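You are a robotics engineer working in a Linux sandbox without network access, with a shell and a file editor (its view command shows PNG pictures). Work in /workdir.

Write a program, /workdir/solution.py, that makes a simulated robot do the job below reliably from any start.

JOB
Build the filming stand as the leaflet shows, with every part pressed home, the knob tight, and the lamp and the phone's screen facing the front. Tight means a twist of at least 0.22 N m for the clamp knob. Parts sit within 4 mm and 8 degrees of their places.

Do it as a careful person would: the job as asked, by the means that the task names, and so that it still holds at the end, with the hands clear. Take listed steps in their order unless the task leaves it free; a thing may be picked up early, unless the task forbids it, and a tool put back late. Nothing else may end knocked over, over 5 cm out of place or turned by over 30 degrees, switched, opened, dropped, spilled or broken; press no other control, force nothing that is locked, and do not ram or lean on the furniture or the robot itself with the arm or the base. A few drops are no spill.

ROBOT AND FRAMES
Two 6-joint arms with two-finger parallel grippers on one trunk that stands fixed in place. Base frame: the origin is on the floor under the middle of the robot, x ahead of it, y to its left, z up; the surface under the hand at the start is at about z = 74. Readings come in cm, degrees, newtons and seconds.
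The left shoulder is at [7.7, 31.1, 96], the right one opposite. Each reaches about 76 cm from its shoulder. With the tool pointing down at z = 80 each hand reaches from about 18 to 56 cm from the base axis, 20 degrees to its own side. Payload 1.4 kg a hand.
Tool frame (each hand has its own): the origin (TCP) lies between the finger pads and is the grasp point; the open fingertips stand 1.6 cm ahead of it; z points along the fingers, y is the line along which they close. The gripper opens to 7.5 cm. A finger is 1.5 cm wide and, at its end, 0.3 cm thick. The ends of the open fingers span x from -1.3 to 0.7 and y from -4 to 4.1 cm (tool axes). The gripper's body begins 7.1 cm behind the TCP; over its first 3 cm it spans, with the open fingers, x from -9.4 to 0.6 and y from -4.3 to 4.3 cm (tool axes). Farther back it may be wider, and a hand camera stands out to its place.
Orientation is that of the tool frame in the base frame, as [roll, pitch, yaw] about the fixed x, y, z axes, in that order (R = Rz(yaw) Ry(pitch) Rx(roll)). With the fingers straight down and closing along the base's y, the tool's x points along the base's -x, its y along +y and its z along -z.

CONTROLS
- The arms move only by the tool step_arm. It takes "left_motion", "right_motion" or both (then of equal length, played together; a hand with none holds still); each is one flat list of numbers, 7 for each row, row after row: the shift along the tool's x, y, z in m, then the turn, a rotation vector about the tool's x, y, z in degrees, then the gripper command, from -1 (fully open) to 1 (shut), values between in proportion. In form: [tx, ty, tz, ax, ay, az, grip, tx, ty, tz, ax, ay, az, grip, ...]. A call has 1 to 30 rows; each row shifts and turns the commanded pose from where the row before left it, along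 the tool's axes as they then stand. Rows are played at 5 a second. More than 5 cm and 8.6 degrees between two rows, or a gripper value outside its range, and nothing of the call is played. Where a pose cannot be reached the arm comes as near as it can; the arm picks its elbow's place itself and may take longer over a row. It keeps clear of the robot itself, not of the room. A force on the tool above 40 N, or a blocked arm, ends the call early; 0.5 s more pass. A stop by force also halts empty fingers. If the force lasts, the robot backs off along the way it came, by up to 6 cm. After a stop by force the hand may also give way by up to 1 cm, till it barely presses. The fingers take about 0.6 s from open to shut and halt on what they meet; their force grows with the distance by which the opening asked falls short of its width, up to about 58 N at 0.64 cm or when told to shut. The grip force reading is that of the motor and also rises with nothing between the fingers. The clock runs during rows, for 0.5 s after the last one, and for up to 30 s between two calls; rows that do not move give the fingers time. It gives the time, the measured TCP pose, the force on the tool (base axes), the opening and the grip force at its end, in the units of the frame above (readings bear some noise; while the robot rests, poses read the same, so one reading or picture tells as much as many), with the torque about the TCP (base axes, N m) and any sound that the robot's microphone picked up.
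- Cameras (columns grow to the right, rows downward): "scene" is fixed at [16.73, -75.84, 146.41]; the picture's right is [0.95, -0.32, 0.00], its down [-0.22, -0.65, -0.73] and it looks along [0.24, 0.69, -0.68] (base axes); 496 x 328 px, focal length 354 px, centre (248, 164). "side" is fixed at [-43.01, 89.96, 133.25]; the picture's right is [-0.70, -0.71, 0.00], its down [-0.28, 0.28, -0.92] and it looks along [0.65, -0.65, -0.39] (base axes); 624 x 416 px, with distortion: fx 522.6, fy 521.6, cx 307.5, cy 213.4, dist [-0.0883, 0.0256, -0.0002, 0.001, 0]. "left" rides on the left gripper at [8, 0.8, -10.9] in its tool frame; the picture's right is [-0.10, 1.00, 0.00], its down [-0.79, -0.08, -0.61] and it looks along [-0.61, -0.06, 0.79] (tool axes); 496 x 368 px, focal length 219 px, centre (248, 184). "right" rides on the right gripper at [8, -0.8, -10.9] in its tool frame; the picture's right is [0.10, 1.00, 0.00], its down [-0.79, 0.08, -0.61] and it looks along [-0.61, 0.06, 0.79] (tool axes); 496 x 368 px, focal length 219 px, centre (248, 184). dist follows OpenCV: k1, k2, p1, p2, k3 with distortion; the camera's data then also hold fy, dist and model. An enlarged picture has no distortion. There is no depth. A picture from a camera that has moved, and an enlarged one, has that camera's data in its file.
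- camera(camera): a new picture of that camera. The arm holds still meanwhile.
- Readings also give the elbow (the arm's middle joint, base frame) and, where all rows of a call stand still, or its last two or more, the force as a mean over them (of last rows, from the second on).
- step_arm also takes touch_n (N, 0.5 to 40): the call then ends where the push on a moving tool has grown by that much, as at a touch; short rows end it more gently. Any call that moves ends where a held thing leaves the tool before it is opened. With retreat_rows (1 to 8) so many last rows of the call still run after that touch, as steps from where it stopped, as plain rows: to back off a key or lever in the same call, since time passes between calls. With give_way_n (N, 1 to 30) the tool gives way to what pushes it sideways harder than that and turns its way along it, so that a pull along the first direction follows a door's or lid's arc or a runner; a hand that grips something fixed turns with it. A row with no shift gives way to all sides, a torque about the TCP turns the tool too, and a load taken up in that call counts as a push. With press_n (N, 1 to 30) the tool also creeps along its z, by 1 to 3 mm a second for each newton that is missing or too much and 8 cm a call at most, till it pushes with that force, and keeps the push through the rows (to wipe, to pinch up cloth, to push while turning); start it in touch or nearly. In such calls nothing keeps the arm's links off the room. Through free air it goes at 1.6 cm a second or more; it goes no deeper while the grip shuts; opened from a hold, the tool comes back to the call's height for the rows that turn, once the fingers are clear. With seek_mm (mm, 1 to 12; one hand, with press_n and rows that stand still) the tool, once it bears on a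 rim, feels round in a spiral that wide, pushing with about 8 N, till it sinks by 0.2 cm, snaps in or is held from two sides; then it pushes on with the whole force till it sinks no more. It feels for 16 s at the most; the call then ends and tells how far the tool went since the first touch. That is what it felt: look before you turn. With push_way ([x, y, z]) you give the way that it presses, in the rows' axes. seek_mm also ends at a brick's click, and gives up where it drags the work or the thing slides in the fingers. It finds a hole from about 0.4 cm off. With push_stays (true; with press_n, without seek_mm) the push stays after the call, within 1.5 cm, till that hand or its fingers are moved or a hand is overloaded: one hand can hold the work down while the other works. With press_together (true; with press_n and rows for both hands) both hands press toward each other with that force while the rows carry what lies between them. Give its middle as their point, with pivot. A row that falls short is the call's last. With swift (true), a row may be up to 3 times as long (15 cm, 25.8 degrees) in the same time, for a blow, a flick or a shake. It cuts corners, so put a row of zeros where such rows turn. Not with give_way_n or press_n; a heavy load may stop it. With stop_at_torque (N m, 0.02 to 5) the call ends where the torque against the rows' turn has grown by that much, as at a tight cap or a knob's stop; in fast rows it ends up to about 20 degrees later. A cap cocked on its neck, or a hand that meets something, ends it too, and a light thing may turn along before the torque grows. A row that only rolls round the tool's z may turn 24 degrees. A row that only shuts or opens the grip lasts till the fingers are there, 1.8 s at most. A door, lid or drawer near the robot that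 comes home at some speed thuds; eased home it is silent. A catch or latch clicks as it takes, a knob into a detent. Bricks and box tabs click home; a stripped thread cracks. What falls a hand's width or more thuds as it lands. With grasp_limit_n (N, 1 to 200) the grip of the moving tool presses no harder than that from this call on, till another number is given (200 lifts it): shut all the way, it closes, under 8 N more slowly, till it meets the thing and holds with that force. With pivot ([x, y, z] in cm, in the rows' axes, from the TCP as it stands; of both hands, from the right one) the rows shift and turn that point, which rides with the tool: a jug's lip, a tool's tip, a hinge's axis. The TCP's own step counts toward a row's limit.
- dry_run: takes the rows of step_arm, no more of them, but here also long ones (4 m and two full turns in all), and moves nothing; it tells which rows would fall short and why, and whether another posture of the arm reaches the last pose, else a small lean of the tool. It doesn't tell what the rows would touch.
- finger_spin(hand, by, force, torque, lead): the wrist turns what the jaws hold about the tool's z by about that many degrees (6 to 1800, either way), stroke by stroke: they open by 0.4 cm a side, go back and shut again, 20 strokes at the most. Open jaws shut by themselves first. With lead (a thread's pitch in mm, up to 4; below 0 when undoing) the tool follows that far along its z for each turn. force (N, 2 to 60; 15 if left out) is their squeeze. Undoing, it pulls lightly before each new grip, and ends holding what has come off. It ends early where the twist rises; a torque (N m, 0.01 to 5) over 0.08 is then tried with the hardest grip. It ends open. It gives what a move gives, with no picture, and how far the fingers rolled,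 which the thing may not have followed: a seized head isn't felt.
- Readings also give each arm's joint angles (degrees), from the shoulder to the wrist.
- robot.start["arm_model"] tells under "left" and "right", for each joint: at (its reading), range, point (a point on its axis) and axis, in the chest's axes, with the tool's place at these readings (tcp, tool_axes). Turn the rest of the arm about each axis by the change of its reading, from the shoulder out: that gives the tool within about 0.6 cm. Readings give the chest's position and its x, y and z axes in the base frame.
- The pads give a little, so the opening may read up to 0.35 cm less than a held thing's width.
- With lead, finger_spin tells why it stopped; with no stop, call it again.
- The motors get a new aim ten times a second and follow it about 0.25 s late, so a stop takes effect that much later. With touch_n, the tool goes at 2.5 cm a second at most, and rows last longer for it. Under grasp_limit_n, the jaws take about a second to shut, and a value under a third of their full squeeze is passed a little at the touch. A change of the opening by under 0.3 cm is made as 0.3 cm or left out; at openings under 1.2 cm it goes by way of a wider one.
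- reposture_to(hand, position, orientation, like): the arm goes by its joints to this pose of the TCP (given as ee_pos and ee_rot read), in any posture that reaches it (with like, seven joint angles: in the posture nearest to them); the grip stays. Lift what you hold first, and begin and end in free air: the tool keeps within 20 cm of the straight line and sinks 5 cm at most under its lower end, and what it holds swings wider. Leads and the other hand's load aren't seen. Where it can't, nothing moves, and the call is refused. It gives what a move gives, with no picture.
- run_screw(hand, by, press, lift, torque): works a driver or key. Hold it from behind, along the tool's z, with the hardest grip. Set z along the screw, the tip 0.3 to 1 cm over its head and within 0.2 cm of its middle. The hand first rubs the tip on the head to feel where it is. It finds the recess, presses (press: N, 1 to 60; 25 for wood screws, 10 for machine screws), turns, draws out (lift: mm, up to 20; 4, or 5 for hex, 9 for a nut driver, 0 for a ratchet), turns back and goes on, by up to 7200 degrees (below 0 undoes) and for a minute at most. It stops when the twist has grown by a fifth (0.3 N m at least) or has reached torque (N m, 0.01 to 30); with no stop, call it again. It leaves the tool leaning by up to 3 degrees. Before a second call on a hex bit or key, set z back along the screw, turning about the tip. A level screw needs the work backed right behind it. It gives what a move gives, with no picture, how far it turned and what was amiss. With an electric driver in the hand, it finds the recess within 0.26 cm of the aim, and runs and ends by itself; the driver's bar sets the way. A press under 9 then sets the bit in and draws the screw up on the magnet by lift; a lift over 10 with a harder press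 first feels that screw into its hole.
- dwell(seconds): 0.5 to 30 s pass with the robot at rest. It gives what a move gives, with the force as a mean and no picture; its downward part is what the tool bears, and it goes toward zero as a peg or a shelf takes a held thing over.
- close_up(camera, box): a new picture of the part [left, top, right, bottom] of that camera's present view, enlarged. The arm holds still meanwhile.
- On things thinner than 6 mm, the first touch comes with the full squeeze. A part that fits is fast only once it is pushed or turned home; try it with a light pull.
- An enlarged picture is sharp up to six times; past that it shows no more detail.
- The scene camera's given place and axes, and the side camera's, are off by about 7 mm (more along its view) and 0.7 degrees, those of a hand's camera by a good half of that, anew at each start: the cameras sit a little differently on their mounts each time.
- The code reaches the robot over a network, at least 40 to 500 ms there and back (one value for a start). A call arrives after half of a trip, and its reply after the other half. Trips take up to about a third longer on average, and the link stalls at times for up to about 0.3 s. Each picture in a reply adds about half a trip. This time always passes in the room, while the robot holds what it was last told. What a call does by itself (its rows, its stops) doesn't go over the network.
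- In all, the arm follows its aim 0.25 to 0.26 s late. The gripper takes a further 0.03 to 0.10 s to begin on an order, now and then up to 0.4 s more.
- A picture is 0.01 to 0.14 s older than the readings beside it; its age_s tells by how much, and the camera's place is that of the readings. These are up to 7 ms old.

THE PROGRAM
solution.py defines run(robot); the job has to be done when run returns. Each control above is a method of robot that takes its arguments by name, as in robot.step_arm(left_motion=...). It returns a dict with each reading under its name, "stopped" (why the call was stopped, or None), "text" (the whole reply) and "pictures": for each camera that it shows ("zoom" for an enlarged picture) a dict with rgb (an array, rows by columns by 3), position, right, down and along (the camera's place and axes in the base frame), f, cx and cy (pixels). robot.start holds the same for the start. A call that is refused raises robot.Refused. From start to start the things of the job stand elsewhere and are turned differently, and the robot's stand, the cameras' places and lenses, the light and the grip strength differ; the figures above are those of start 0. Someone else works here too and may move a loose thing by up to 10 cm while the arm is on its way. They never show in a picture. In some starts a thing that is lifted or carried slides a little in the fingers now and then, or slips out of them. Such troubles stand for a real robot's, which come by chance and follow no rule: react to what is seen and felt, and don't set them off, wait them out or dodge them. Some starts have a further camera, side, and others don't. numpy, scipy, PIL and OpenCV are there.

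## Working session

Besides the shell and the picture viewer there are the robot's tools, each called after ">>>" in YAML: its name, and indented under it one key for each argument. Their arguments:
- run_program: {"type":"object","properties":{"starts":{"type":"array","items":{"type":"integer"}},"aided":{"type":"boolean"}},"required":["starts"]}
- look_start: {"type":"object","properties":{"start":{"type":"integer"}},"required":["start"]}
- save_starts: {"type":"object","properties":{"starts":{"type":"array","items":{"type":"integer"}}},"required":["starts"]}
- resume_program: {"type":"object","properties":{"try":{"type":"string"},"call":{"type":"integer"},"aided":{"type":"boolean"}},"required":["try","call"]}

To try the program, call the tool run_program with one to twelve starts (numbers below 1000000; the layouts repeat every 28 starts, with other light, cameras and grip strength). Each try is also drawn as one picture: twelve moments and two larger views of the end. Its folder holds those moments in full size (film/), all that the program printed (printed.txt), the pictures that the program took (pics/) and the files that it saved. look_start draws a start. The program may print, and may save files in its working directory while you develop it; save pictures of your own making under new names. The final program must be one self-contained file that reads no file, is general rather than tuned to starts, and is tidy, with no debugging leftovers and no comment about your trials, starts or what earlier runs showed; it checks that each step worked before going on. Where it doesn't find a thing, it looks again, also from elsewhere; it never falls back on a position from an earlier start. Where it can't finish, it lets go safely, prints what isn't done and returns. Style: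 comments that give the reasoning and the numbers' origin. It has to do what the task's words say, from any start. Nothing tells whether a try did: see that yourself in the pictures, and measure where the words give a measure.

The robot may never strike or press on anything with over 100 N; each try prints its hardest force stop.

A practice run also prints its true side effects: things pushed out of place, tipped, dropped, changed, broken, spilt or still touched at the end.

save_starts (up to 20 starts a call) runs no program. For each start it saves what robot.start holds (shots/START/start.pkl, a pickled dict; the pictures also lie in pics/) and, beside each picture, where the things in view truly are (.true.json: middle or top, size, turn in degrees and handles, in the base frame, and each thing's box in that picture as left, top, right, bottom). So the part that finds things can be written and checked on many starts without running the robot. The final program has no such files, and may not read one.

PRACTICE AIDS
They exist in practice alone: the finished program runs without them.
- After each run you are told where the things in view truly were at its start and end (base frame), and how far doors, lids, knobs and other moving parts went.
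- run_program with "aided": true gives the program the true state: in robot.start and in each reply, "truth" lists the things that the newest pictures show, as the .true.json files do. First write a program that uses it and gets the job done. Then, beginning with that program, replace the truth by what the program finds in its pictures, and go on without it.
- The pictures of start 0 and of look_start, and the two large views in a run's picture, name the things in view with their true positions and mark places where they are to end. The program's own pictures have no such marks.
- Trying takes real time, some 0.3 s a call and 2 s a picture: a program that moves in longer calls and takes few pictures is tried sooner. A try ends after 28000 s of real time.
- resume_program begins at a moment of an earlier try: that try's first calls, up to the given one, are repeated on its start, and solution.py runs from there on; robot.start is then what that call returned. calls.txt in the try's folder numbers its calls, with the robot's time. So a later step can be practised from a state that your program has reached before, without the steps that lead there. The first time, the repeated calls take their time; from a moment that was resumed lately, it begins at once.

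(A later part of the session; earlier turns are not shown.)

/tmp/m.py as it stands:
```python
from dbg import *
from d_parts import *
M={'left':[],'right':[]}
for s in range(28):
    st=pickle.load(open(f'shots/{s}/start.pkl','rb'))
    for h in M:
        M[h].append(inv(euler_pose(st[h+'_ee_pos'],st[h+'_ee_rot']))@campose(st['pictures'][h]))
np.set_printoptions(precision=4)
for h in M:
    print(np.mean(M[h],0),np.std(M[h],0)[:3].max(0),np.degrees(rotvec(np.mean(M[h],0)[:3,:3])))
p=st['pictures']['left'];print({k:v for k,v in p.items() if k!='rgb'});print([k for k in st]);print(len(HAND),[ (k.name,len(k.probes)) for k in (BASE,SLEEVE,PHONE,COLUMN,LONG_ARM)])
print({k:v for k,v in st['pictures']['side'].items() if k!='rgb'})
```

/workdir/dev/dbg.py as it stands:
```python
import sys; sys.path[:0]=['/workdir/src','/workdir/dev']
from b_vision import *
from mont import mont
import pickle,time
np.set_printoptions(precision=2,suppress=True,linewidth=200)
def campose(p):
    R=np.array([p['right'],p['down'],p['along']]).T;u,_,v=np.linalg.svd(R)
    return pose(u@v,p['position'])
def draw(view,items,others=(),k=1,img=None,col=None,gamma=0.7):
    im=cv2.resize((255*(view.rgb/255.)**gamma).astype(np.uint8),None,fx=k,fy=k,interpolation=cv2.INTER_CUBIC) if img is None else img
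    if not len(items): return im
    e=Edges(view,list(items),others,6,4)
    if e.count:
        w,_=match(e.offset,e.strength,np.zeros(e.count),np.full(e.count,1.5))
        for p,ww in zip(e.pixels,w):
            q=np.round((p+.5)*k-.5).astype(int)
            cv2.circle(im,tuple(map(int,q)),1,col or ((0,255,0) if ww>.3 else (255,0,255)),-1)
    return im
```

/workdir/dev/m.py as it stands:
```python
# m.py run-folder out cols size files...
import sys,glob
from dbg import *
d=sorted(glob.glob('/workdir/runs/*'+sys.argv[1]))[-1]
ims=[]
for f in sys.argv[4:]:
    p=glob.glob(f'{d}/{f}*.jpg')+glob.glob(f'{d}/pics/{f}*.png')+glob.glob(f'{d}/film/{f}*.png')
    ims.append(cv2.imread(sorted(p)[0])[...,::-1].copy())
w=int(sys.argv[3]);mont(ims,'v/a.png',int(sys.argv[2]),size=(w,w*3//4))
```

View /workdir/v/a.png

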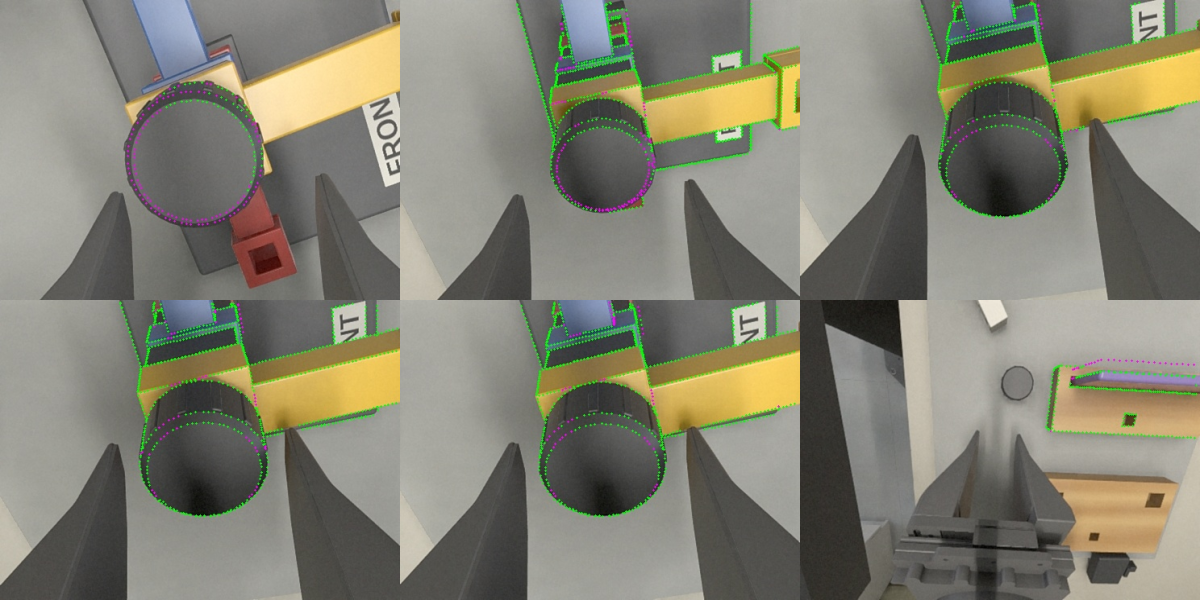

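```bash
cd /workdir && ./l2 208 "STEP phone" "^    \|cands\|CHECK\|settle\|base sup\|sleeve sup\|arm sup\|column sup\|remote sup\|knob sup\|lamp sup\|microphone sup" 170 | head -75
```

```text
runs/057_start208
[786 t=1439 cpu=116] STEP phone 
 o202 [789] phone sup .32 n 175 d [.54 -.22 1.93 .18 -2.04 -.04] 
 notfound phone .07
 o203 [791] phone sup .56 n 211 d [1.27 -.05 -1.51 .09 1.02 .18] 
 adopt phone .13 [47.7 -11.6 78.2] tilt 3 2 views
 o204 [793] phone sup .58 n 184 d [.09 .03 .1 -1.07 1.98 -1.2] 
 adopt phone .14 clear [47.9 -11.7 78.4] tilt 1 3 views
 o205 [794] phone block sup .79 n 184 d [. -.03 -.12 .02 .01 .11] 
 o205 [794] parts block sup .80 n 82 d [-.03 -.18 .08 -.04 .04 -.15] 
[794 t=1460 cpu=119] GRASP phone right cost 2.5 slant 30 at [47.9 -11.7 78.4] grip [.35 . 6.01]
 o206 [796] phone sup .64 n 169 d [-.02 .07 -.8 -.4 3.39 -.5] 
 width .83 want .9 off [-.04 -. -.03 -.71 -.22 -.78]
 o207 [805] phone sup .57 n 131 d [.43 .05 -.23 1.09 -21.88 -.21] 
 in hand [-.05 .02 .01 -. -2.83 .07]
 direct 1.6
 o208 [807] phone sup .56 n 286 d [-.09 -.33 .82 5.53 .67 .51] 
[807 t=1484 cpu=119] FIT right cost .0 slant 34 short .0
 o209 [808] cradle sup .43 n 40 d [.11 .01 -.01 .05 .45 -.23] 
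 o209 [808] phone sup .54 n 196 d [-.04 -.11 .61 6.69 .27 .11] 
 o210 [817] cradle sup .47 n 64 d [.05 .01 -.02 .02 .16 .08] 
 o210 [817] phone sup .60 n 150 d [-.05 .12 -1.47 3.14 .31 .23] 
 o211 [820] cradle sup .55 n 380 d [. -.02 -.1 -.1 -.19 .01] 
 o211 [820] phone sup .40 n 233 d [-.24 -.24 -1.55 -10.31 -1.69 -3.14] 
 o212 [827] cradle sup .61 n 180 d [.05 .41 -.31 -.03 .08 -.02] 
 o212 [827] phone sup .49 n 138 d [-.24 .25 -.56 -4.41 -1.01 .41] 
 o213 [828] cradle sup .75 n 332 d [.25 .84 -.23 -.13 -.11 .06] 
 o213 [828] phone sup .25 n 310 d [.02 .22 .04 -.24 -.06 .17] 
 o214 [829] cradle sup .45 n 321 d [.04 .01 -.01 .06 .46 .4] 
 o214 [829] phone sup .23 n 255 d [-.04 1.28 .44 5.75 -.02 .76] 
 tap[833] aim [-. -.] hover [-.12 .03] land [.11 .69] h -.20 rot [1.5 -.7 .1]
 tap[838] aim [-.07 -.] hover [. .17] land [.25 .7] h -.16 rot [1.5 -1. .2]
 tap[842] aim [-.17 -.] hover [-.14 -.05] land [.08 .52] h -.19 rot [1.4 -.7 -.3]
 tap[845] aim [-.21 -.] hover [-.17 -.03] land [.09 .5] h -.16 rot [1.2 -.6 .1]
 o215 [850] cradle sup .44 n 102 d [.01 .02 -.03 .06 .48 .6] 
 o215 [850] phone sup .38 n 145 d [.02 1.1 .32 -2.27 -.02 .12] 
 o216 [852] cradle sup .55 n 347 d [.03 -.01 -.17 .04 -.24 -.05] 
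 o216 [852] phone sup .68 n 208 d [.15 -.57 -.91 -8.83 .52 1.6] 
 o217 [860] cradle sup .61 n 135 d [.05 .35 -.27 -.06 .06 -.05] 
 o217 [860] phone sup .56 n 104 d [-.24 -.38 -.66 .09 -.73 .45] 
 o218 [861] cradle sup .76 n 323 d [.27 .87 -.23 -.05 -.19 .01] 
 o218 [861] phone sup .21 n 324 d [-. .23 -.23 -.17 -.11 .16] 
 o219 [862] cradle sup .59 n 299 d [. . -. .07 .27 .48] 
 o219 [862] phone sup .33 n 270 d [-.07 .67 -.27 -7.51 .11 .43] 
 tap[866] aim [-.12 -.] hover [-.1 .14] land [-.17 .62] h -.42 rot [1.2 -.7 .5]
 tap[870] aim [.01 .] hover [.02 .03] land [-.17 .02] h -.58 rot [.1 .3 -.3]
 [877 t=1592 cpu=130] sink off [.19 .54 1.5 2.23 -1.07 .17] h 1.50
 o220 [879] cradle sup .65 n 233 d [.07 . -.12 .05 -.06 -.01] 
 o220 [879] phone sup .61 n 202 d [.39 -.33 .39 -2.2 -.15 .9] 
[879 t=1593 cpu=131] SAYS Trying again: the phone does not lie in its slot.
[881 t=1597 cpu=131] STEP phone 
 direct 3.4
 o221 [884] phone sup .59 n 160 d [.15 -1.23 -.75 -.25 1.37 -.55] 
[884 t=1605 cpu=132] FIT right cost .0 slant 54 short .0
 o222 [885] cradle sup .53 n 67 d [-.03 -.05 .05 .03 -.08 .09] 
 o222 [885] phone sup .64 n 167 d [.01 -1.1 -.68 .04 .23 .08] 
 o223 [891] cradle sup .72 n 37 d [-.01 .03 -.03 .02 -.04 .02] 
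 o223 [891] phone sup .62 n 165 d [.03 -1.11 -.8 -.17 -.02 .16] 
 o224 [893] cradle sup .59 n 333 d [. -.01 -.05 -.02 -.11 .] 
 o224 [893] phone sup .70 n 211 d [.11 .16 -.57 -.78 -.04 -.13] 
 o225 [896] cradle sup .60 n 93 d [.06 .45 -.34 -.13 .08 -.27] 
 o225 [896] phone sup .62 n 101 d [-.11 .37 -.75 -9.1 -.93 -.16] 
 o226 [897] cradle sup .78 n 324 d [.27 .86 -.23 -.05 -.16 -.05] 
 o226 [897] phone sup .59 n 307 d [-.09 -.33 .19 -.18 .82 -.17] 
 o227 [898] cradle sup .68 n 290 d [.02 .04 -.03 .03 -.12 -.06] 
 o227 [898] phone sup .55 n 257 d [.05 -.65 -.59 -.87 .21 .47] 
 tap[902] aim [-. -.] hover [-.06 -.05] land [-.02 .37] h -.41 rot [.9 -.3 .4]
 tap[907] aim [.07 .] hover [.18 .1] land [-.09 .06] h -.66 rot [.1 -. -.]
 [913 t=1649 cpu=136] sink off [-.23 .33 .68 1.14 -.27 .19] h .68
 o228 [915] cradle sup .67 n 148 d [.07 -. -.09 -.13 -.04 .13] 
 o228 [915] phone sup .66 n 125 d [-.05 -.46 .15 -9.17 1.59 -.96] 
[915 t=1650 cpu=137] SAYS Trying again: the phone does not lie in its slot.
[919 t=1660 cpu=137] STEP phone afresh
 direct 5.2
 o229 [923] phone sup .63 n 130 d [.01 -.69 -1.01 4.54 -.86 .65] 
```

```bash
cd /workdir && ./py dev/m.py 057_start208 4 400 o204 o206 o207 o208 o210 o211 o212 o213 o214 o216 o220 o228
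```

```text
(no output)
```

View /workdir/v/a.png

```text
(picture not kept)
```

```bash
cd /workdir && sed -n 150,418p src/i_search.py; sed -n 60,122p src/e_belief.py
```

```text
        seeds = np.flatnonzero(self.open[self.at(self.pixels)] & bench.on_table(view.ground(self.pixels, BOARD + 1)))
        across = np.c_[-np.sin(self.angles[seeds]), np.cos(self.angles[seeds])]
        beside = self.hsv[self.at(self.pixels[seeds] + np.multiply.outer((-3, 3), across))]
        seeds = seeds[np.max([likeness(beside, COLOURS[key]) for key in look.keys], (0, 1), initial=0) > 0.7]
        if len(seeds) < 15:
            return np.zeros((0, 4, 4))
        seeds = RANDOM.choice(seeds, min(6 * len(seeds), 12000 if kind.shape.reach > 20 else 3500))
        pixels, angles = self.pixels[seeds], self.angles[seeds]
        # The first rest is the most common one. Now and then a small thing leans on another.
        poses = np.array(kind.rests)[RANDOM.integers(len(kind.rests), size=len(seeds)) * (RANDOM.random(len(seeds)) < 0.7)]
        leans = RANDOM.uniform(-0.6, 0.6, len(seeds)) * (RANDOM.random(len(seeds)) < 0.25) * (kind.shape.reach < 8.5)
        poses[:, :3] = rotations(leans[:, None] * np.eye(3)[RANDOM.integers(2, size=len(seeds))]) @ poses[:, :3]
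        poses[:, 2, 3] -= apply(poses, kind.body.corners)[..., 2].min(1)
        side = RANDOM.choice(np.flatnonzero(DIRECTIONS[:, 2] > 0.5), len(seeds))
        seen = np.argmax(np.einsum("nij,ni->nj", poses[:, :3, :3], DIRECTIONS[side]) @ DIRECTIONS.T, 1)
        along = look.along[seen] @ np.swapaxes(poses[:, :3, :3], 1, 2)
        rows, which = np.arange(len(seeds)), (RANDOM.random(along.shape[:2]) * (np.abs(along[..., 2]) < 0.3)).argmax(1)
        point, along = apply(poses, look.edges[seen, which][:, None])[:, 0], along[rows, which]
        height = level(view.ground(pixels, BOARD + point[:, 2])) + point[:, 2]
        spot = view.ground(pixels, height)
        run = view.ground(pixels + np.c_[np.cos(angles), np.sin(angles)], height) - spot
        yaw = np.arctan2(run[:, 1], run[:, 0]) - np.arctan2(along[:, 1], along[:, 0]) + math.pi * RANDOM.integers(2, size=len(seeds))
        motion = np.tile(np.eye(4), (len(seeds), 1, 1))
        motion[:, :3, :3] = rotations(np.outer(yaw, Z))
        motion[:, :3, 3] = spot - apply(motion, point[:, None])[:, 0]
        return motion @ poses


class Search:
    """A search for things in some views. askew: by how many degrees their camera may still be out."""

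    def __init__(self, bench, views, tumbled=False, askew=0.0):
        self.bench, self.tumbled, self.askew, self.clues = bench, tumbled, askew, [Clues(view, bench) for view in views]
        self._map_heights()

    def _map_heights(self):
        """Heights of what a thing may lie on, on a grid of 0.25 cm; each is shrunk by one cell."""
        self.heights = np.full((480, 720), TABLE, np.float32)
        solids = [apply(t.T, solid.corners) for t in self.bench.standing() if t.kind is not LEAFLET for solid in t.kind.body.solids]
        for corners in sorted(solids, key=lambda corners: corners[:, 2].max()):
            # Nothing lies on what is as narrow and tall as the stand or the phone.
            if corners[:, 2].max() < BOARD + 4:
                cv2.fillConvexPoly(self.heights, cv2.convexHull(np.int32(4 * corners[:, [1, 0]] + (360.5, 0.5))), corners[:, 2].max())
        self.heights = cv2.erode(self.heights, np.ones((3, 3), np.uint8))

    def level(self, points):
        cells = np.clip(np.rint(4 * points[..., :2] + (0, 360)), 0, (479, 719)).astype(int)
        return self.heights[cells[..., 0], cells[..., 1]]

    def dropped(self, kind, poses):
        probes = apply(poses, kind.probes[:120])
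        poses = poses.copy()
        poses[:, 2, 3] += (self.level(probes) - probes[..., 2]).max(1)
        return poses

    def odds(self, kind, poses):
        """Unless it has fallen, a thing needs more evidence for lying otherwise than steadily or standing in a hole."""
        return np.where((np.abs(poses[:, 2, 2] - kind.rests[0][2, 2]) < 0.5) | (poses[:, 2, 2] > 0.9) | self.tumbled, 1, 0.7)

    def matches(self, kind, poses, tolerance, clues=None):
        """For each pose: how well its edges match, and how well its colours do. What no view shows matches poorly."""
        sums = np.tile(np.array([[[0.06], [0.3]], [[0.06], [0.3]], [[0.06], [0.1]]]), len(poses))
        middles = apply(poses, kind.shape.middle[None])[:, 0]
        for clue in clues or self.clues:
            view = clue.view
            margin = kind.shape.reach * view.f / np.linalg.norm(middles - view.camera[:3, 3], axis=1)
            near = np.flatnonzero(view.holds(view.project(middles), -0.7 * margin[:, None]))
            if len(near):
                sums[..., near] += clue.judge(kind, poses[near], tolerance)
        edges, colours, halo = sums[:, 0] / sums[:, 1]
        return edges, (0.2 + 0.8 * colours) * (0.3 + 0.7 * halo)

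    def judge(self, kind, poses, tolerance, clues=None):
        return np.prod(self.matches(kind, poses, tolerance, clues), 0) * self.odds(kind, poses)

    def unlike(self, kind, poses, scores, count):
        """The best few poses that differ from each other."""
        order, chosen = np.argsort(-scores), []
        marks = kind.shape.middle + 0.6 * np.diag(kind.shape.high - kind.shape.middle)
        places = apply(poses[order], marks)
        while len(order) and len(chosen) < count:
            chosen.append(order[0])
            twins = apply(poses[order[0]] @ kind.symmetries, marks)
            far = np.linalg.norm(places[:, None] - twins, axis=-1).max(2).min(1) > 0.4 + 0.15 * kind.shape.reach
            order, places = order[far], places[far]
        return poses[chosen]

    def flattened(self, kind, T):
        """A pose laid flat in the nearest of the kind's ways to rest, and the angle that this takes."""
        ups = (np.array(kind.rests)[:, None] @ kind.symmetries)[..., 2, :3].reshape(-1, 3) @ T[:3, :3].T
        flat = about(apply(T, kind.shape.middle), swing(ups[ups[:, 2].argmax()], Z)) @ T
        return self.dropped(kind, flat[None])[0], apart(T, flat)[1]

    def refine(self, kind, poses, lean):
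        """Let each pose creep toward a better match, leaning too if it may."""
        reach, middle = kind.shape.reach, kind.shape.middle
        for scale in (1.0, 0.8, 0.6, 0.4, 0.25):
            step = scale * (0.25 + 0.04 * reach)
            trials = np.repeat(poses, 40, 0)
            noise = RANDOM.normal(size=(len(trials), 5)) * (RANDOM.random((len(trials), 5)) < 0.6)
            noise[::40] = 0
            centres = apply(trials, middle[None])[:, 0] + step * noise[:, :3] * (1, 1, 0)
            trials[:, :3, :3] = rotations(noise[:, [3, 4, 2]] * (0.15 * scale * lean, 0.15 * scale * lean, step / reach)) @ trials[:, :3, :3]
            trials[:, :3, 3] = centres - trials[:, :3, :3] @ middle
            trials = self.dropped(kind, trials)
            scores = self.judge(kind, trials, 0.6 * step).reshape(-1, 40)
            poses = trials.reshape(-1, 40, 4, 4)[np.arange(len(poses)), scores.argmax(1)]
        return poses, scores.max(1)

    def showing(self, kind, T, share=0.25):
        """The views that hold a good part of a thing at a pose, the sharpest first."""
        probes = apply(T, kind.probes)
        views = [(clue.view, clue.view.holds(clue.view.project(probes)).mean()) for clue in self.clues]
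        views.sort(key=lambda pair: -pair[1] ** 2 * pair[0].f / norm(pair[0].camera[:3, 3] - T[:3, 3]))
        return [view for view, part in views if part > share]

    def best(self, kind, *hints):
        """The likeliest pose of one more thing of this kind, as a fit with a score; hints are tried as well."""
        self._map_heights()
        tolerance, guesses = 0.15 + 0.03 * kind.shape.reach, []
        for clue in self.clues:
            clue.explain(self.bench.standing())
            # The phone can only stand in its slot, unless it has fallen.
            poses = clue.guess(kind, self.bench, self.level) if kind is not PHONE or self.tumbled else ()
            if len(poses):
                guesses += list(poses[np.argsort(-self.judge(kind, poses, tolerance, [clue]))[:150]])
        poses = [block.T @ hole @ turn(Z, angle) for holder, hole in HOLES.get(kind, []) for block in self.bench.all(holder)
                 for angle in range(0, 90 if kind is PHONE else 360 // kind.turns, 90)]
        if poses:
            poses = list(self.unlike(kind, np.array(poses), self.judge(kind, np.array(poses), tolerance), 2))
        results = [self.weigh(kind, T, 1) for T in poses + list(hints)]
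        if guesses:
            guesses, leans = self.dropped(kind, np.array(guesses)), kind not in SUPPORTS and kind is not LEAFLET
            guesses = self.unlike(kind, guesses, self.judge(kind, guesses, tolerance), 12)
            for lean in range(1 + leans):
                leaders = self.unlike(kind, *self.refine(kind, guesses, lean), 2)
                # A thing turned end for end or on its back has much the same outline, so these are tried too.
                flips = [about(kind.shape.middle, turn(axis, 180)) for axis in (X, Y, Z)]
                flips = [T for T in leaders[0] @ np.array(flips)
                         if kind is not LEAFLET and max(rest[2, :3] @ T[2, :3] for rest in kind.rests) > 0.8]
                for T in self.unlike(kind, *self.refine(kind, np.array([*leaders, *flips]), lean), 3):
                    results.append(self.weigh(kind, T, 4 if lean else 0.7))
                    # Leaning takes more evidence where nothing known props the thing up.
                    flat, angle = self.flattened(kind, results[-1].T)
                    laid = self.dropped(kind, results[-1].T[None])[0]
                    if lean and apply(laid, kind.shape.middle)[2] > apply(flat, kind.shape.middle)[2] - 0.05:
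                        results[-1].score *= 0.72
        best = max(results, key=lambda result: result.score, default=Fit(None, None, None, 0, 0))
        # It is clear how the thing lies unless another way to lie at that place fits nearly as well.
        rivals = [r.score for r in results if norm(np.ptp(apply(np.array([r.T, best.T]), kind.shape.middle[None]), axis=0)) < 3
                  and min(apart(r.T, best.T @ S)[1] for S in kind.symmetries) > 25]
        best.clear = best.score > 1.25 * max(rivals, default=0) and (kind not in BACKS or self.facing(kind, best.T) > 0.08)
        return best

    def weigh(self, kind, T, lean):
        """Fit a pose, which may lean by some degrees, and score it. Each view may be 1 mm out, so each has its own say."""
        views, items, hiders = self.showing(kind, T, 0.1)[:5], [(kind.shape, np.eye(4))], self.bench.hiders()
        if kind in BACKS and self.facing(kind, T) < 0:
            T = T @ turn(Z, 180)
        play = 0.2 + 0.02 * kind.shape.reach
        cov = spread(play, play, play, lean + self.askew, lean + self.askew, 3)
        # To a camera that is askew, a thing on the table is nearer or further than it seems.
        sight = math.radians(self.askew) * (T[:3, 3] - self.clues[0].view.camera[:3, 3])
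        cov[:3, :3] += np.outer(sight, sight)
        result = fit(views, items, T, cov, hiders)
        singles = [fit([view], items, result.T, spread(0.1, 0.1, 0.1, 0.4, 0.4, 0.4), hiders, rounds=2) for view in views]
        support = sum(f.support * f.count for f in singles) / (10 + sum(f.count for f in singles))
        result.witness = max(zip(views, singles), key=lambda pair: pair[1].support * min(pair[1].count, 120), default=[None])[0]
        # Colour has already picked the candidates; between them, edges tell best.
        (edges,), (look,) = self.matches(kind, result.T[None], 0.1)
        result.score = support * edges ** 2 * math.sqrt(look) * self.odds(kind, result.T[None])[0]
        return result

    def facing(self, kind, T):
        """Above 0 if the views show the back's colour on the back rather than on the front."""
        colour, back = BACKS[kind]
        evidence, hiders = 0.0, self.bench.hiders(*self.bench.all(kind))
        for clue, side in itertools.product(self.clues, (1, -1)):
            points = apply(T, np.array(back) * (1, side, 1))
            squarely = max(0, side * T[:3, 1] @ unit(clue.view.camera[:3, 3] - points.mean(0)) - 0.15)
            alike = likeness(clue.hsv[clue.at(clue.view.project(points))], COLOURS[colour])
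            evidence += side * squarely * np.mean((alike - 0.45) * clue.view.unhidden(points, hiders))
        return evidence

    def admit(self, views):
        """Take in more views, and let the known things in them correct their cameras."""
        for view in views:
            view.camera = view.eye.T
            self.clues.append(Clues(view, self.bench))
            self.check(view)

    def check(self, view):
        for thing in sorted(self.bench.standing(), key=lambda t: -t.shape.reach):
            if thing.kind is WORK_BOARD or thing.sure and view.holds(view.project(apply(thing.T, thing.kind.probes))).mean() > 0.25:
                self.bench.observe(view, thing, least=0.45)

    def collect(self, kinds, least):
        """Seek things of these kinds; returns the kinds that were not found.

        The large ones come first, for parts lie on them, and the leaflet has pictures of parts. Then
        the best fit is always believed first, so that no weak one covers another thing.
        """
        missing = []
        for large in (True, False):
            wanted, fits = [kind for kind in kinds if (kind in SUPPORTS or kind is LEAFLET) == large], {}
            while wanted:
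                for kind in wanted:
                    fits[kind] = fits.get(kind) or self.best(PHONE_IN_BLOCK if kind is PHONE_BLOCK else kind)
                kind = max(wanted, key=lambda k: fits[k].score)
                if fits[kind].score < least:
                    break
                wanted.remove(kind)
                thing = self.adopt(kind, fits.pop(kind))
                fits = {k: f for k, f in fits.items()
                        if not f.score or thing.kind.body.distance(apply(inv(thing.T) @ f.T, k.probes)).min() > 0.3}
            missing += wanted
        return missing

    def settled(self, kind, T):
        """A fitted pose laid on what is under it, flat if it nearly is, and how far that may be out."""
        laid, angle = self.flattened(kind, T)
        flat = kind in SUPPORTS or angle < 3.5
        if not flat:
            laid = self.dropped(kind, T[None])[0]
        if kind in SUPPORTS:
            return laid, spread(2, 2, 0.03, 0.1, 0.1, 3)
        # What would have to be lifted far for that stands in a hole.
        if laid[2, 3] > T[2, 3] + 0.9:
            return T, spread(2, 2, 0.3, 5, 5, 5)
        return laid, spread(2, 2, 0.1, 2, 2, 5) if flat else spread(2, 2, 0.1 + 0.03 * kind.shape.reach, 5, 5, 5)

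    def adopt(self, kind, result, thing=None):
        """Believe a fit: tie the thing to the camera that bears it out best, then let the other views check it."""
        bench, views = self.bench, self.showing(kind, result.T)
        T, cov = self.settled(kind, result.T)
        if thing is None:
            thing = Thing(kind, bench.room, T, cov)
            bench.things.append(thing)
        thing.reset(bench.room, T, cov)
        thing.sure = result.clear and result.score > (0.28 if kind in SUPPORTS else 0.38)
        if result.witness:
            H = thing.jacobian(T[:3, 3]) - result.witness.eye.jacobian(T[:3, 3])
            bench.belief.update(H, inv(result.cov), inv(result.cov) @ between(T, result.T), spread(0.06, 0.06, 0.1, 0.5, 0.5, 0.4))
        for view in views[:5]:
            if view is not result.witness:
                bench.observe(view, thing)
        return thing


def find_board(clue):
    """The board's edges are faint, but all round them its grey is bluer and darker than the table's beige."""
    view, along = clue.view, (np.arange(14) + 0.5) / 7 - 1
    rims = [[(42 * a, s * (17.5 + out), 0) for a in along] for out in (-1.2, 1.2) for s in (1, -1)]
    ends = [[(s * (42 + out), 17.5 * a, 0) for a in along] for out in (-1.2, 1.2) for s in (1, -1)]
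    pairs = np.concatenate([np.reshape(rims, (2, -1, 3)), np.reshape(ends, (2, -1, 3))], 1)
    # A plan of the table in cells of 0.5 cm, from x = -20 and y = -90.
    pixels = view.project(np.dstack([*np.mgrid[-20:110:0.5, -90:90:0.5], np.full((260, 360), BOARD - 0.3)]))
    plan = np.log(view.sample(pixels, 1.0) + 5)
    blue, light = plan[..., 2] - plan[..., 0], np.where(clue.open[clue.at(pixels)], plan[..., 1], np.nan)
    x, y = (np.ravel(cells)[:, None] for cells in np.mgrid[90:180, 110:250])
    best = 0.0, None
    for yaw in np.arange(-110, -69.9, 1.25):
        inside, outside = ((x + dx, y + dy) for dx, dy, _ in np.rint(2 * apply(turn(Z, yaw), pairs)).astype(int).transpose(0, 2, 1))
        bluer, darker = blue[inside] - blue[outside], light[outside] - light[inside]
        score = ((bluer > 0.05) & (bluer < 0.3) & (darker > 0.03) & (darker < 0.45)).mean(1)
        near = score > score.max() - 0.03
        if score.max() > best[0]:
            best = score.max(), shift(np.median(x[near]) / 2 - 20, np.median(y[near]) / 2 - 90, TABLE) @ turn(Z, yaw)
    return best
        self.belief, self.T = Belief(), np.eye(4)

    def jacobian(self, point):
        return self.belief.zeros()


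class Frame:
    """A pose in a parent frame, known but for a small twist."""

    def __init__(self, parent, local, cov):
        self.belief, self.parent, self.anchor = parent.belief, parent, local
        self.slot = self.belief.add(cov)

    @property
    def local(self):
        return nudge(self.anchor, self.belief.x[self.slot])

    @property
    def T(self):
        return self.parent.T @ self.local

    def jacobian(self, point):
        """The twist about a point in the room that each of the filter's variables gives this frame."""
        H = self.parent.jacobian(point)
        H[:, self.slot] += lever(point - self.T[:3, 3]) @ turned(self.parent.T)
        return H

    def reset(self, parent, local, cov):
        """Start anew from a pose in a parent frame."""
        self.parent, self.anchor = parent, local
        self.belief.define(self.slot, self.belief.zeros(), cov)

    def hand_to(self, parent):
        """Ride on another frame from now on, from the same pose and with the same doubts."""
        T = self.T
        H = turned(parent.T).T @ (self.jacobian(T[:3, 3]) - parent.jacobian(T[:3, 3]))
        self.belief.define(self.slot, H, 0)
        self.parent, self.anchor = parent, inv(parent.T) @ T

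    def loosen(self, cov):
        """It may have moved in its parent frame by this much."""
        self.belief.P[self.slot, self.slot] += cov


class Thing(Frame):
    def __init__(self, kind, parent, local, cov):
        super().__init__(parent, local, cov)
        self.kind, self.name, self.squashed = kind, kind.name, None
        self.sure = False     # a search has left no doubt of what it is and how it lies
        self.checked = False  # seen from near since it last may have moved
        self.tumbled = False  # it has fallen, and may lie any way up

    @property
    def shape(self):
        return self.squashed if self.squashed and not isinstance(self.parent, (Room, Thing)) else self.kind.shape

    @property
    def middle(self):
        return apply(self.T, self.kind.shape.middle)

    @property
    def corners(self):
        return apply(self.T, self.kind.body.corners)
```

```bash
cd /workdir && grep -n "HOLES\|BACKS =\|SUPPORTS =" -A2 src/i_search.py | head -24; ./l2 209 . "^  o[0-9]\|settle\|cands\|CHECK\|^    " 150 | head -60 | cut -c1-120; ./l2 209 "STEP lamp" "^  o[0-9]\|settle\|cands\|CHECK\|^    " 150 | awk '/STEP micro/{exit} {print}' | sed 's/ notfound lamp//' | tr '\n' ' ' | cut -c1-2200
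```

```text
15:SUPPORTS = (WORK_BOARD, PHONE_BLOCK, PHONE_IN_BLOCK, PARTS_BLOCK, BASE)  # flat things that others may lie on
16-# The holes in which parts stand: 2.2 cm deep for the column, 1.4 for a peg, 1.7 for the phone.
17:PEG_HOLES = [(PHONE_BLOCK, shift(1.8, 0, 0.8) @ turn(Z, 90)), (PARTS_BLOCK, shift(3, 0, 0.8)), (PARTS_BLOCK, shift(-3, -6, 0.8))]
18:HOLES = {COLUMN: [(PARTS_BLOCK, shift(-3, 7))], PHONE: [(PHONE_BLOCK, shift(-2, 0, 0.45) @ turn(Z, 90))],
19:         CRADLE: PEG_HOLES, LAMP: PEG_HOLES, MICROPHONE: PEG_HOLES}
20-# Things whose front and back have one outline: the colour of the back, and points on it.
21:BACKS = {PHONE: ("purple", [(x, 0.45, z) for x in range(-6, 7, 2) for z in (3.5, 5, 6)]),
22-         LAMP: ("black", [(x, 1.0, z) for x in range(-2, 3) for z in (3.2, 4.3, 5.4)])}
23-DIRECTIONS = np.array([(math.sqrt(1 - z * z) * math.cos(2.4 * k), math.sqrt(1 - z * z) * math.sin(2.4 * k), z)
--
276:        poses = [block.T @ hole @ turn(Z, angle) for holder, hole in HOLES.get(kind, []) for block in self.bench.all(holder)
277-                 for angle in range(0, 90 if kind is PHONE else 360 // kind.turns, 90)]
278-        if poses:
runs/057_start209
 adopt work board .00 [41.2 -1.3 74.3] tilt 0 1 views
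 adopt phone block .56 clear [46.6 -19.9 75.7] tilt 0 14 views
 adopt base .52 clear [40.4 -2. 76.3] tilt 0 14 views
 adopt short arm .43 clear [52.4 10.7 75.6] tilt 0 14 views
 adopt medium arm .33 clear [47.8 28.5 75.6] tilt 2 14 views
 adopt long arm .26 clear [36.7 39. 75.5] tilt 1 14 views
 [31 t=46 cpu=23] collected; missing ['parts block']
 adopt leaflet .35 clear [72.4 -5.3 87.9] tilt 30 14 views
 adopt parts block .14 clear [44.8 -34.9 75.7] tilt 0 14 views
 adopt cradle .58 clear [26.8 -5.5 75.5] tilt 89 14 views
 adopt clamp knob .56 clear [32.5 -18.3 75.7] tilt 1 14 views
 adopt sleeve .45 clear [58.1 11.4 75.4] tilt 13 14 views
 adopt column .39 clear [52.8 -8.5 75.9] tilt 93 14 views
 adopt microphone .37 clear [51.4 -2.5 75.7] tilt 95 14 views
 adopt sleeve .35 clear [58.6 16.8 75.3] tilt 11 14 views
 adopt sleeve .37 clear [28.3 36.8 75.5] tilt 0 14 views
 adopt phone .29 clear [46. -17.5 78.8] tilt 3 14 views
 adopt lamp .25 [29.7 55.1 77.3] tilt 90 14 views
 adopt windscreen .13 clear [34.4 -45.7 75.6] tilt 105 14 views
 [31 t=46 cpu=41] collected; missing ['shutter remote']
 adopt parts block .25 clear [44.6 -34.8 75.7] tilt 0 31 views
 adopt long arm .33 clear [36.6 39.2 75.6] tilt 1 31 views
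 adopt sleeve .30 clear [28.7 36.9 75.6] tilt 0 31 views
 adopt sleeve .27 clear [58.8 16.6 75.4] tilt 13 31 views
 adopt microphone .22 clear [51.4 -2.7 75.6] tilt 97 31 views
 adopt medium arm .21 clear [47.6 28.5 75.6] tilt 2 31 views
 adopt phone .19 clear [45.8 -17.8 78.8] tilt 1 31 views
 adopt lamp .17 clear [46. 56.6 75.1] tilt 92 31 views
 [75 t=189 cpu=62] collected; missing ['shutter remote', 'windscreen']
 adopt parts block .23 clear [44.2 -34.9 75.8] tilt 0 47 views
 adopt long arm .34 clear [36.7 39.1 75.6] tilt 2 47 views
 adopt sleeve .33 clear [58.8 16.5 75.4] tilt 12 47 views
 adopt sleeve .25 clear [28.7 36.9 75.6] tilt 1 47 views
 adopt medium arm .24 clear [47.6 28.4 75.7] tilt 2 47 views
 adopt microphone .20 clear [51.2 -2.8 75.7] tilt 95 47 views
 adopt phone .19 clear [45.6 -17.9 78.8] tilt 1 47 views
 [116 t=324 cpu=89] collected; missing ['shutter remote', 'windscreen', 'lamp']
 adopt parts block .15 clear [44.1 -35.1 75.8] tilt 0 62 views
 adopt long arm .43 clear [36.7 39.1 75.7] tilt 1 62 views
 adopt sleeve .40 clear [58.7 16.4 75.3] tilt 12 62 views
 adopt sleeve .36 clear [28.8 36.9 75.6] tilt 1 62 views
 adopt medium arm .29 clear [47.6 28.4 75.7] tilt 2 62 views
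 adopt microphone .25 clear [51.1 -2.8 75.7] tilt 95 62 views
 adopt phone .22 clear [45.5 -17.9 78.9] tilt 1 62 views
 [148 t=421 cpu=124] collected; missing ['shutter remote', 'windscreen', 'lamp']
[148 t=421 cpu=124] STEP base
 adopt base .38 clear [39.7 -1.8 76.4] tilt 0 1 views
[151 t=456 cpu=126] GRASP base left cost .9 slant 10 at [39.7 -1.8 76.4] grip [-. 2.38 3.09]
 width 3.79 want 3.8 off [-.12 .08 -.1 -.07 .03 .05]
 [166 t=497 cpu=126] dragged off [.82 .31 . . -. 1.55]
 adopt base .39 clear [37. 12.6 76.4] tilt 0 1 views
[172 t=501 cpu=127] STEP shutter remote 
[172 t=501 cpu=127] SEEK shutter remote
 notfound shutter remote .02
 notfound shutter remote .03
 adopt shutter remote .13 [29.2 -7.4 77.1] tilt 108 14 views
 adopt shutter remote .17 [29.9 -9.6 79.9] tilt 89 1 views
 notfound shutter remote .04
 notfound shutter remote .10
runs/057_start209 [859 t=1632 cpu=210] STEP lamp   adopt lamp .12 [37.6 54.5 77.2] tilt 90 1 views  .09 [865 t=1648 cpu=211] SEEK lamp  .04  adopt lamp .13 [51.3 53.2 77.3] tilt 90 2 views  adopt lamp .14 [58.9 54. 77.2] tilt 90 1 views  .07  .10  .11  adopt lamp .15 clear [32.4 11.6 78.9] tilt 89 14 views  .11  .09  adopt lamp .17 clear [43.2 8.2 78.3] tilt 82 14 views  .11  .08 [940 t=1832 cpu=235] SAYS Trying again: the lamp is nowhere to be seen. [941 t=1834 cpu=235] STEP lamp   adopt lamp .21 [42.9 17.3 79.2] tilt 90 1 views  .10 [947 t=1851 cpu=237] SEEK lamp  .12  adopt lamp .12 [43.4 9.2 79.3] tilt 75 2 views  .06  .05  adopt lamp .15 clear [32.6 18.7 79.9] tilt 89 14 views  .12  .07  adopt lamp .16 clear [32.7 18. 79.9] tilt 89 14 views  .06  .09  adopt lamp .15 [32.6 15.4 79.2] tilt 89 14 views  adopt lamp .13 [31.9 15.2 78.1] tilt 90 1 views  .08  adopt lamp .20 clear [32.4 12.8 78.9] tilt 91 14 views  adopt lamp .17 [31.9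 14.4 78.] tilt 91 1 views  .07 [1029 t=2065 cpu=268] SAYS Trying again: the lamp is nowhere to be seen. [1030 t=2068 cpu=268] STEP lamp afresh  adopt lamp .14 [32.2 12.5 78.7] tilt 89 1 views  .07 [1036 t=2087 cpu=270] SEEK lamp  adopt lamp .13 [43.3 8.3 78.7] tilt 87 2 views  .09  .06  adopt lamp .17 [43.3 8.4 78.8] tilt 87 2 views  .10  .09  adopt lamp .15 [32.7 13.8 80.] tilt 78 14 views  adopt lamp .13 [32. 13.1 78.6] tilt 91 1 views  .07  adopt lamp .21 [32.6 12. 79.4] tilt 89 14 views  adopt lamp .14 [29.8 11.7 79.9] tilt 88 1 views  .07  adopt lamp .14 [43.3 10.9 79.5] tilt 89 14 views  adopt lamp .12 [43.4 16.9 79.1] tilt 90 1 views  .03  adopt lamp .17 [54.5 54.4 77.2] tilt 90 14 views  adopt lamp .22 [45.6 54.8 77.2] tilt 90 1 views  .08 [1125 t=2331 cpu=305] SAYS Trying again: the lamp is nowhere to be seen. [1126 t=2333 cpu=305] STEP lamp   adopt lamp .12 [50.4 54.6 77.2] tilt 90 1 views  .06 [1130 t=2340 cpu=308] SEEK lamp  adopt lamp .18 [20.5 37.4 77.4] tilt 90 2 views  adopt lamp .14 [19.2 31.3 77.2] tilt 90 1 views  .11  .09  adopt lamp .22 [32.5 16.1 79.1] tilt 90 14 views  adopt lamp .13 [30.3 14.9 79.4] tilt 90 1 views  .06  adopt lamp .19 [32.6 15.7 79.2] tilt 90 14 views  .09  adopt lamp .14 [30.9 15.3 79.1] ti
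```

```bash
cd /workdir && cat s4 dev/s4.py; ls runs/057_start209/pics | head -24 | tr '\n' ' '; grep -n "CHECKPOINT" runs/057_start209/log.txt | head -3; sed -n 95,149p src/i_search.py
```

```text
#!/bin/bash
cd /workdir; a=(${@:-41 42 43 45 47 49 50 52 54 56 59 62 68 100 101 102 103 104}); h=$(( (${#a[@]}+1)/2 ))
./py dev/s4.py ${a[@]:0:$h} > /tmp/o1 2>&1 & ./py dev/s4.py ${a[@]:$h} > /tmp/o2 2>&1; wait; cat /tmp/o1 /tmp/o2 | sed "s, 0\.\([0-9][0-9]\), \1,g; s, ;,;,g"
# offline take_stock on recorded views: s4.py START... (env TRACE=1, ALL=1, PIC=1)
from load import *
import j_scout,os,glob,re,harness
from j_scout import Scout
from s2 import err
def stock(n):
    for d in sorted(glob.glob(f'/workdir/runs/*_start{n}'))[::-1]:
        m=re.search(r'CHECKPOINT (\d+) stock',open(d+'/log.txt').read())
        if m:
            class Un(pickle.Unpickler):
                def find_class(s,m,n): return Exception if n=='Refused' else super().find_class(m,n)
                def persistent_load(s,p): return harness.KINDS[p[1]] if p[0]=='kind' else None
            sc,far,near=Un(open(f'{d}/cp{m[1]}.pkl','rb')).load()[0]
            for t in sc.bench.things: t.squashed=None
            if int(d.split('/')[-1][:3])<=55 and not os.environ.get('OLD'):
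                P=sc.bench.belief.P
                for a in sc.bench.arms.values():
                    for k,new in ((4,1.9),(5,2.5)):
                        k+=a.offsets.start;P+=(new**2-P[k,k])/P[k,k]**2*np.outer(P[k],P[k])
            return sc,far,near
    b,V=surveyed(n)
    for v in V[:7]: v.covers.append((TRUNK,inv(v.camera)))
    return Scout(b),V[1:7],V[7:]
def run(n):
    sc,far,near=stock(n);b=sc.bench;t0=time.time();o=[];adopt,admit,place=Search.adopt,Search.admit,Scout.calibrate
    def logged(s,k,r):
        e=err(b,k,r.T,n)
        if e or os.environ.get('ALL'): o.append(f"{k.name[:7]} {r.score:.2f}{'c'*int(r.clear)} {e};")
        return adopt(s,k,r)
    def adm(s,v):
        return admit(s,v)
    def off():
        e=[t.middle-min((u['centre'] for u in fulltruth(n%28) if NAMES[u['name']] is t.kind),key=lambda c:norm(c-t.middle)) for t in b.things if t.kind not in(LEAFLET,WORK_BOARD)]
        return np.median(e,0)[:2].round(1) if e else ''
    def pl(s,groups):
        best,up=Search.best,b.belief.update;seen=[];used=[]
        def bs(q,k):
            r=best(q,k)
            if r.score>.2: seen.append(f'{q.clues[0].view.name[0]}{k.name[:3]}{r.score*100:.0f}')
            return r
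        Search.best=bs;b.belief.update=lambda *a:(used.append(1),up(*a));place(s,groups);Search.best=best;del b.belief.update
        d=[b.belief.covariance(v.eye.jacobian(v.ground(v.size/2,BOARD))-far[2].eye.jacobian(v.ground(v.size/2,BOARD))) for v in near]
        o.append(f'[{len(used)}/{len(seen)} d{max(math.sqrt(c[0,0]+c[1,1]) for c in d):.1f}]')
        if os.environ.get('TRACE'): print(*seen)
    Search.admit,Search.adopt,Scout.calibrate=adm,logged,pl
    search,missing=sc.take_stock(far,near);Search.admit,Search.adopt,Scout.calibrate=admit,adopt,place
    print(n,f'{time.time()-t0:.0f}s off',off(),*o,*['NO '+k.name for k in missing],'doubt',sum(not getattr(t,'sure',0) for t in b.things)-1,flush=True)
    if os.environ.get('PIC'):
        for v in far+near: v.camera=v.eye.T
        mont([draw(v,[(t.kind.shape,t.T) for t in b.things if t.kind is not WORK_BOARD]) for v in near],'v/a.png',4,size=(400,300))
if __name__=='__main__':
    for n in sys.argv[1:]: run(int(n))
000_left.json 000_left.png 000_right.json 000_right.png 000_scene.json 000_scene.png 000_side.json 000_side.png 001_zoom.json 001_zoom.png 005_zoom.json 005_zoom.png 009_zoom.json 009_zoom.png 010_zoom.json 010_zoom.png 011_zoom.json 011_zoom.png 012_zoom.json 012_zoom.png 013_zoom.json 013_zoom.png 014_zoom.json 014_zoom.png 2:CHECKPOINT 31 stock
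47:CHECKPOINT 148 base
61:CHECKPOINT 172 shutter remote
        def fill(mask, shape, T):
            for solid in shape.solids:
                points = apply(T, solid.corners)
                if apply(inv(view.camera), points)[:, 2].min() < 1:
                    points = np.linspace(points[:, None], points, 12).reshape(-1, 3)
                    points = points[apply(inv(view.camera), points)[:, 2] > 0.5]
                if len(points):
                    cv2.fillConvexPoly(mask, cv2.convexHull(np.int32(view.project(points).round())), 1)

        for shape, T in view.covers:
            fill(known, shape, view.camera @ T)
        for centre, radius in view.balls:
            depth = apply(inv(view.camera), centre)[2]
            if depth > radius:
                cv2.circle(known, np.int32(view.project(centre)).tolist(), int(view.f * radius / depth), 1, -1)
        for thing in things:
            if thing.kind is not WORK_BOARD:
                fill(filled if thing.kind in SUPPORTS else known, thing.kind.body, thing.T)
            if thing.kind in SUPPORTS:
                points, along, _, _ = thing.kind.shape.outline(apply(inv(thing.T), view.camera[:3, 3]), 2)
                ends = apply(thing.T, points[:, None] + along[:, None] * thing.kind.shape.step * np.array([[-1], [1]]))
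                cv2.polylines(known, np.int32(view.project(ends).round()), False, 1)
        self.open = cv2.dilate(known, np.ones((5, 5), np.uint8)) == 0
        self.open[[0, -1]] = self.open[:, [0, -1]] = False
        self.bare = self.open & (filled == 0)

    def at(self, pixels):
        pixels = np.clip(np.rint(pixels), 0, self.view.size - 1).astype(int)
        return pixels[..., 1], pixels[..., 0]

    def judge(self, kind, poses, tolerance):
        """For each pose: the matched and the open share of its edges, of its faces and of its surroundings."""
        view, look = self.view, looks(kind)
        T = (inv(view.camera) @ poses).astype(np.float32)
        middle = apply(T, kind.shape.middle[None])[:, 0]
        seen = np.argmin(np.einsum("nij,ni->nj", T[:, :3, :3], middle) @ DIRECTIONS.T, 1)
        points, along, faces = apply(T, look.edges[seen]), look.along[seen] @ np.swapaxes(T[:, :3, :3], 1, 2), apply(T, look.faces[seen])
        depth = np.maximum(points[..., 2:], 1)
        flat = points[..., :2] / depth
        run = along[..., :2] - flat * along[..., 2:]
        at = self.at(flat * view.f + view.centre)
        off = self.nearness[(np.rint(np.arctan2(run[..., 1], run[..., 0]) * (8 / math.pi)).astype(int) % 8, *at)]
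        edges, edges_open = np.exp(-0.5 * (off / (1 + tolerance * view.f / depth[..., 0])) ** 2), self.open[at]
        at = self.at(faces[..., :2] / np.maximum(faces[..., 2:], 1) * view.f + view.centre)
        colours = likeness(self.hsv[at], look.ranges[seen])
        terms = (edges, edges_open), (colours[:, :24], self.open[at][:, :24]), (colours[:, 24:], self.bare[at][:, 24:])
        return np.array([[(value * counts).mean(1), counts.mean(1)] for value, counts in terms])

    def guess(self, kind, bench, level):
        """Poses in which one of the kind's level edges lies on an open edge beside one of its colours."""
        view, look = self.view, looks(kind)
        if kind is LEAFLET:
            # It is full of edges; but it stands behind the board and faces the robot.
            return np.array([bench.board.T @ shift(x, y) @ turn(Z, yaw) @ kind.rests[0]
                             for x, y, yaw in RANDOM.uniform((-25, 24, -15), (25, 44, 15), (2500, 3))])
```

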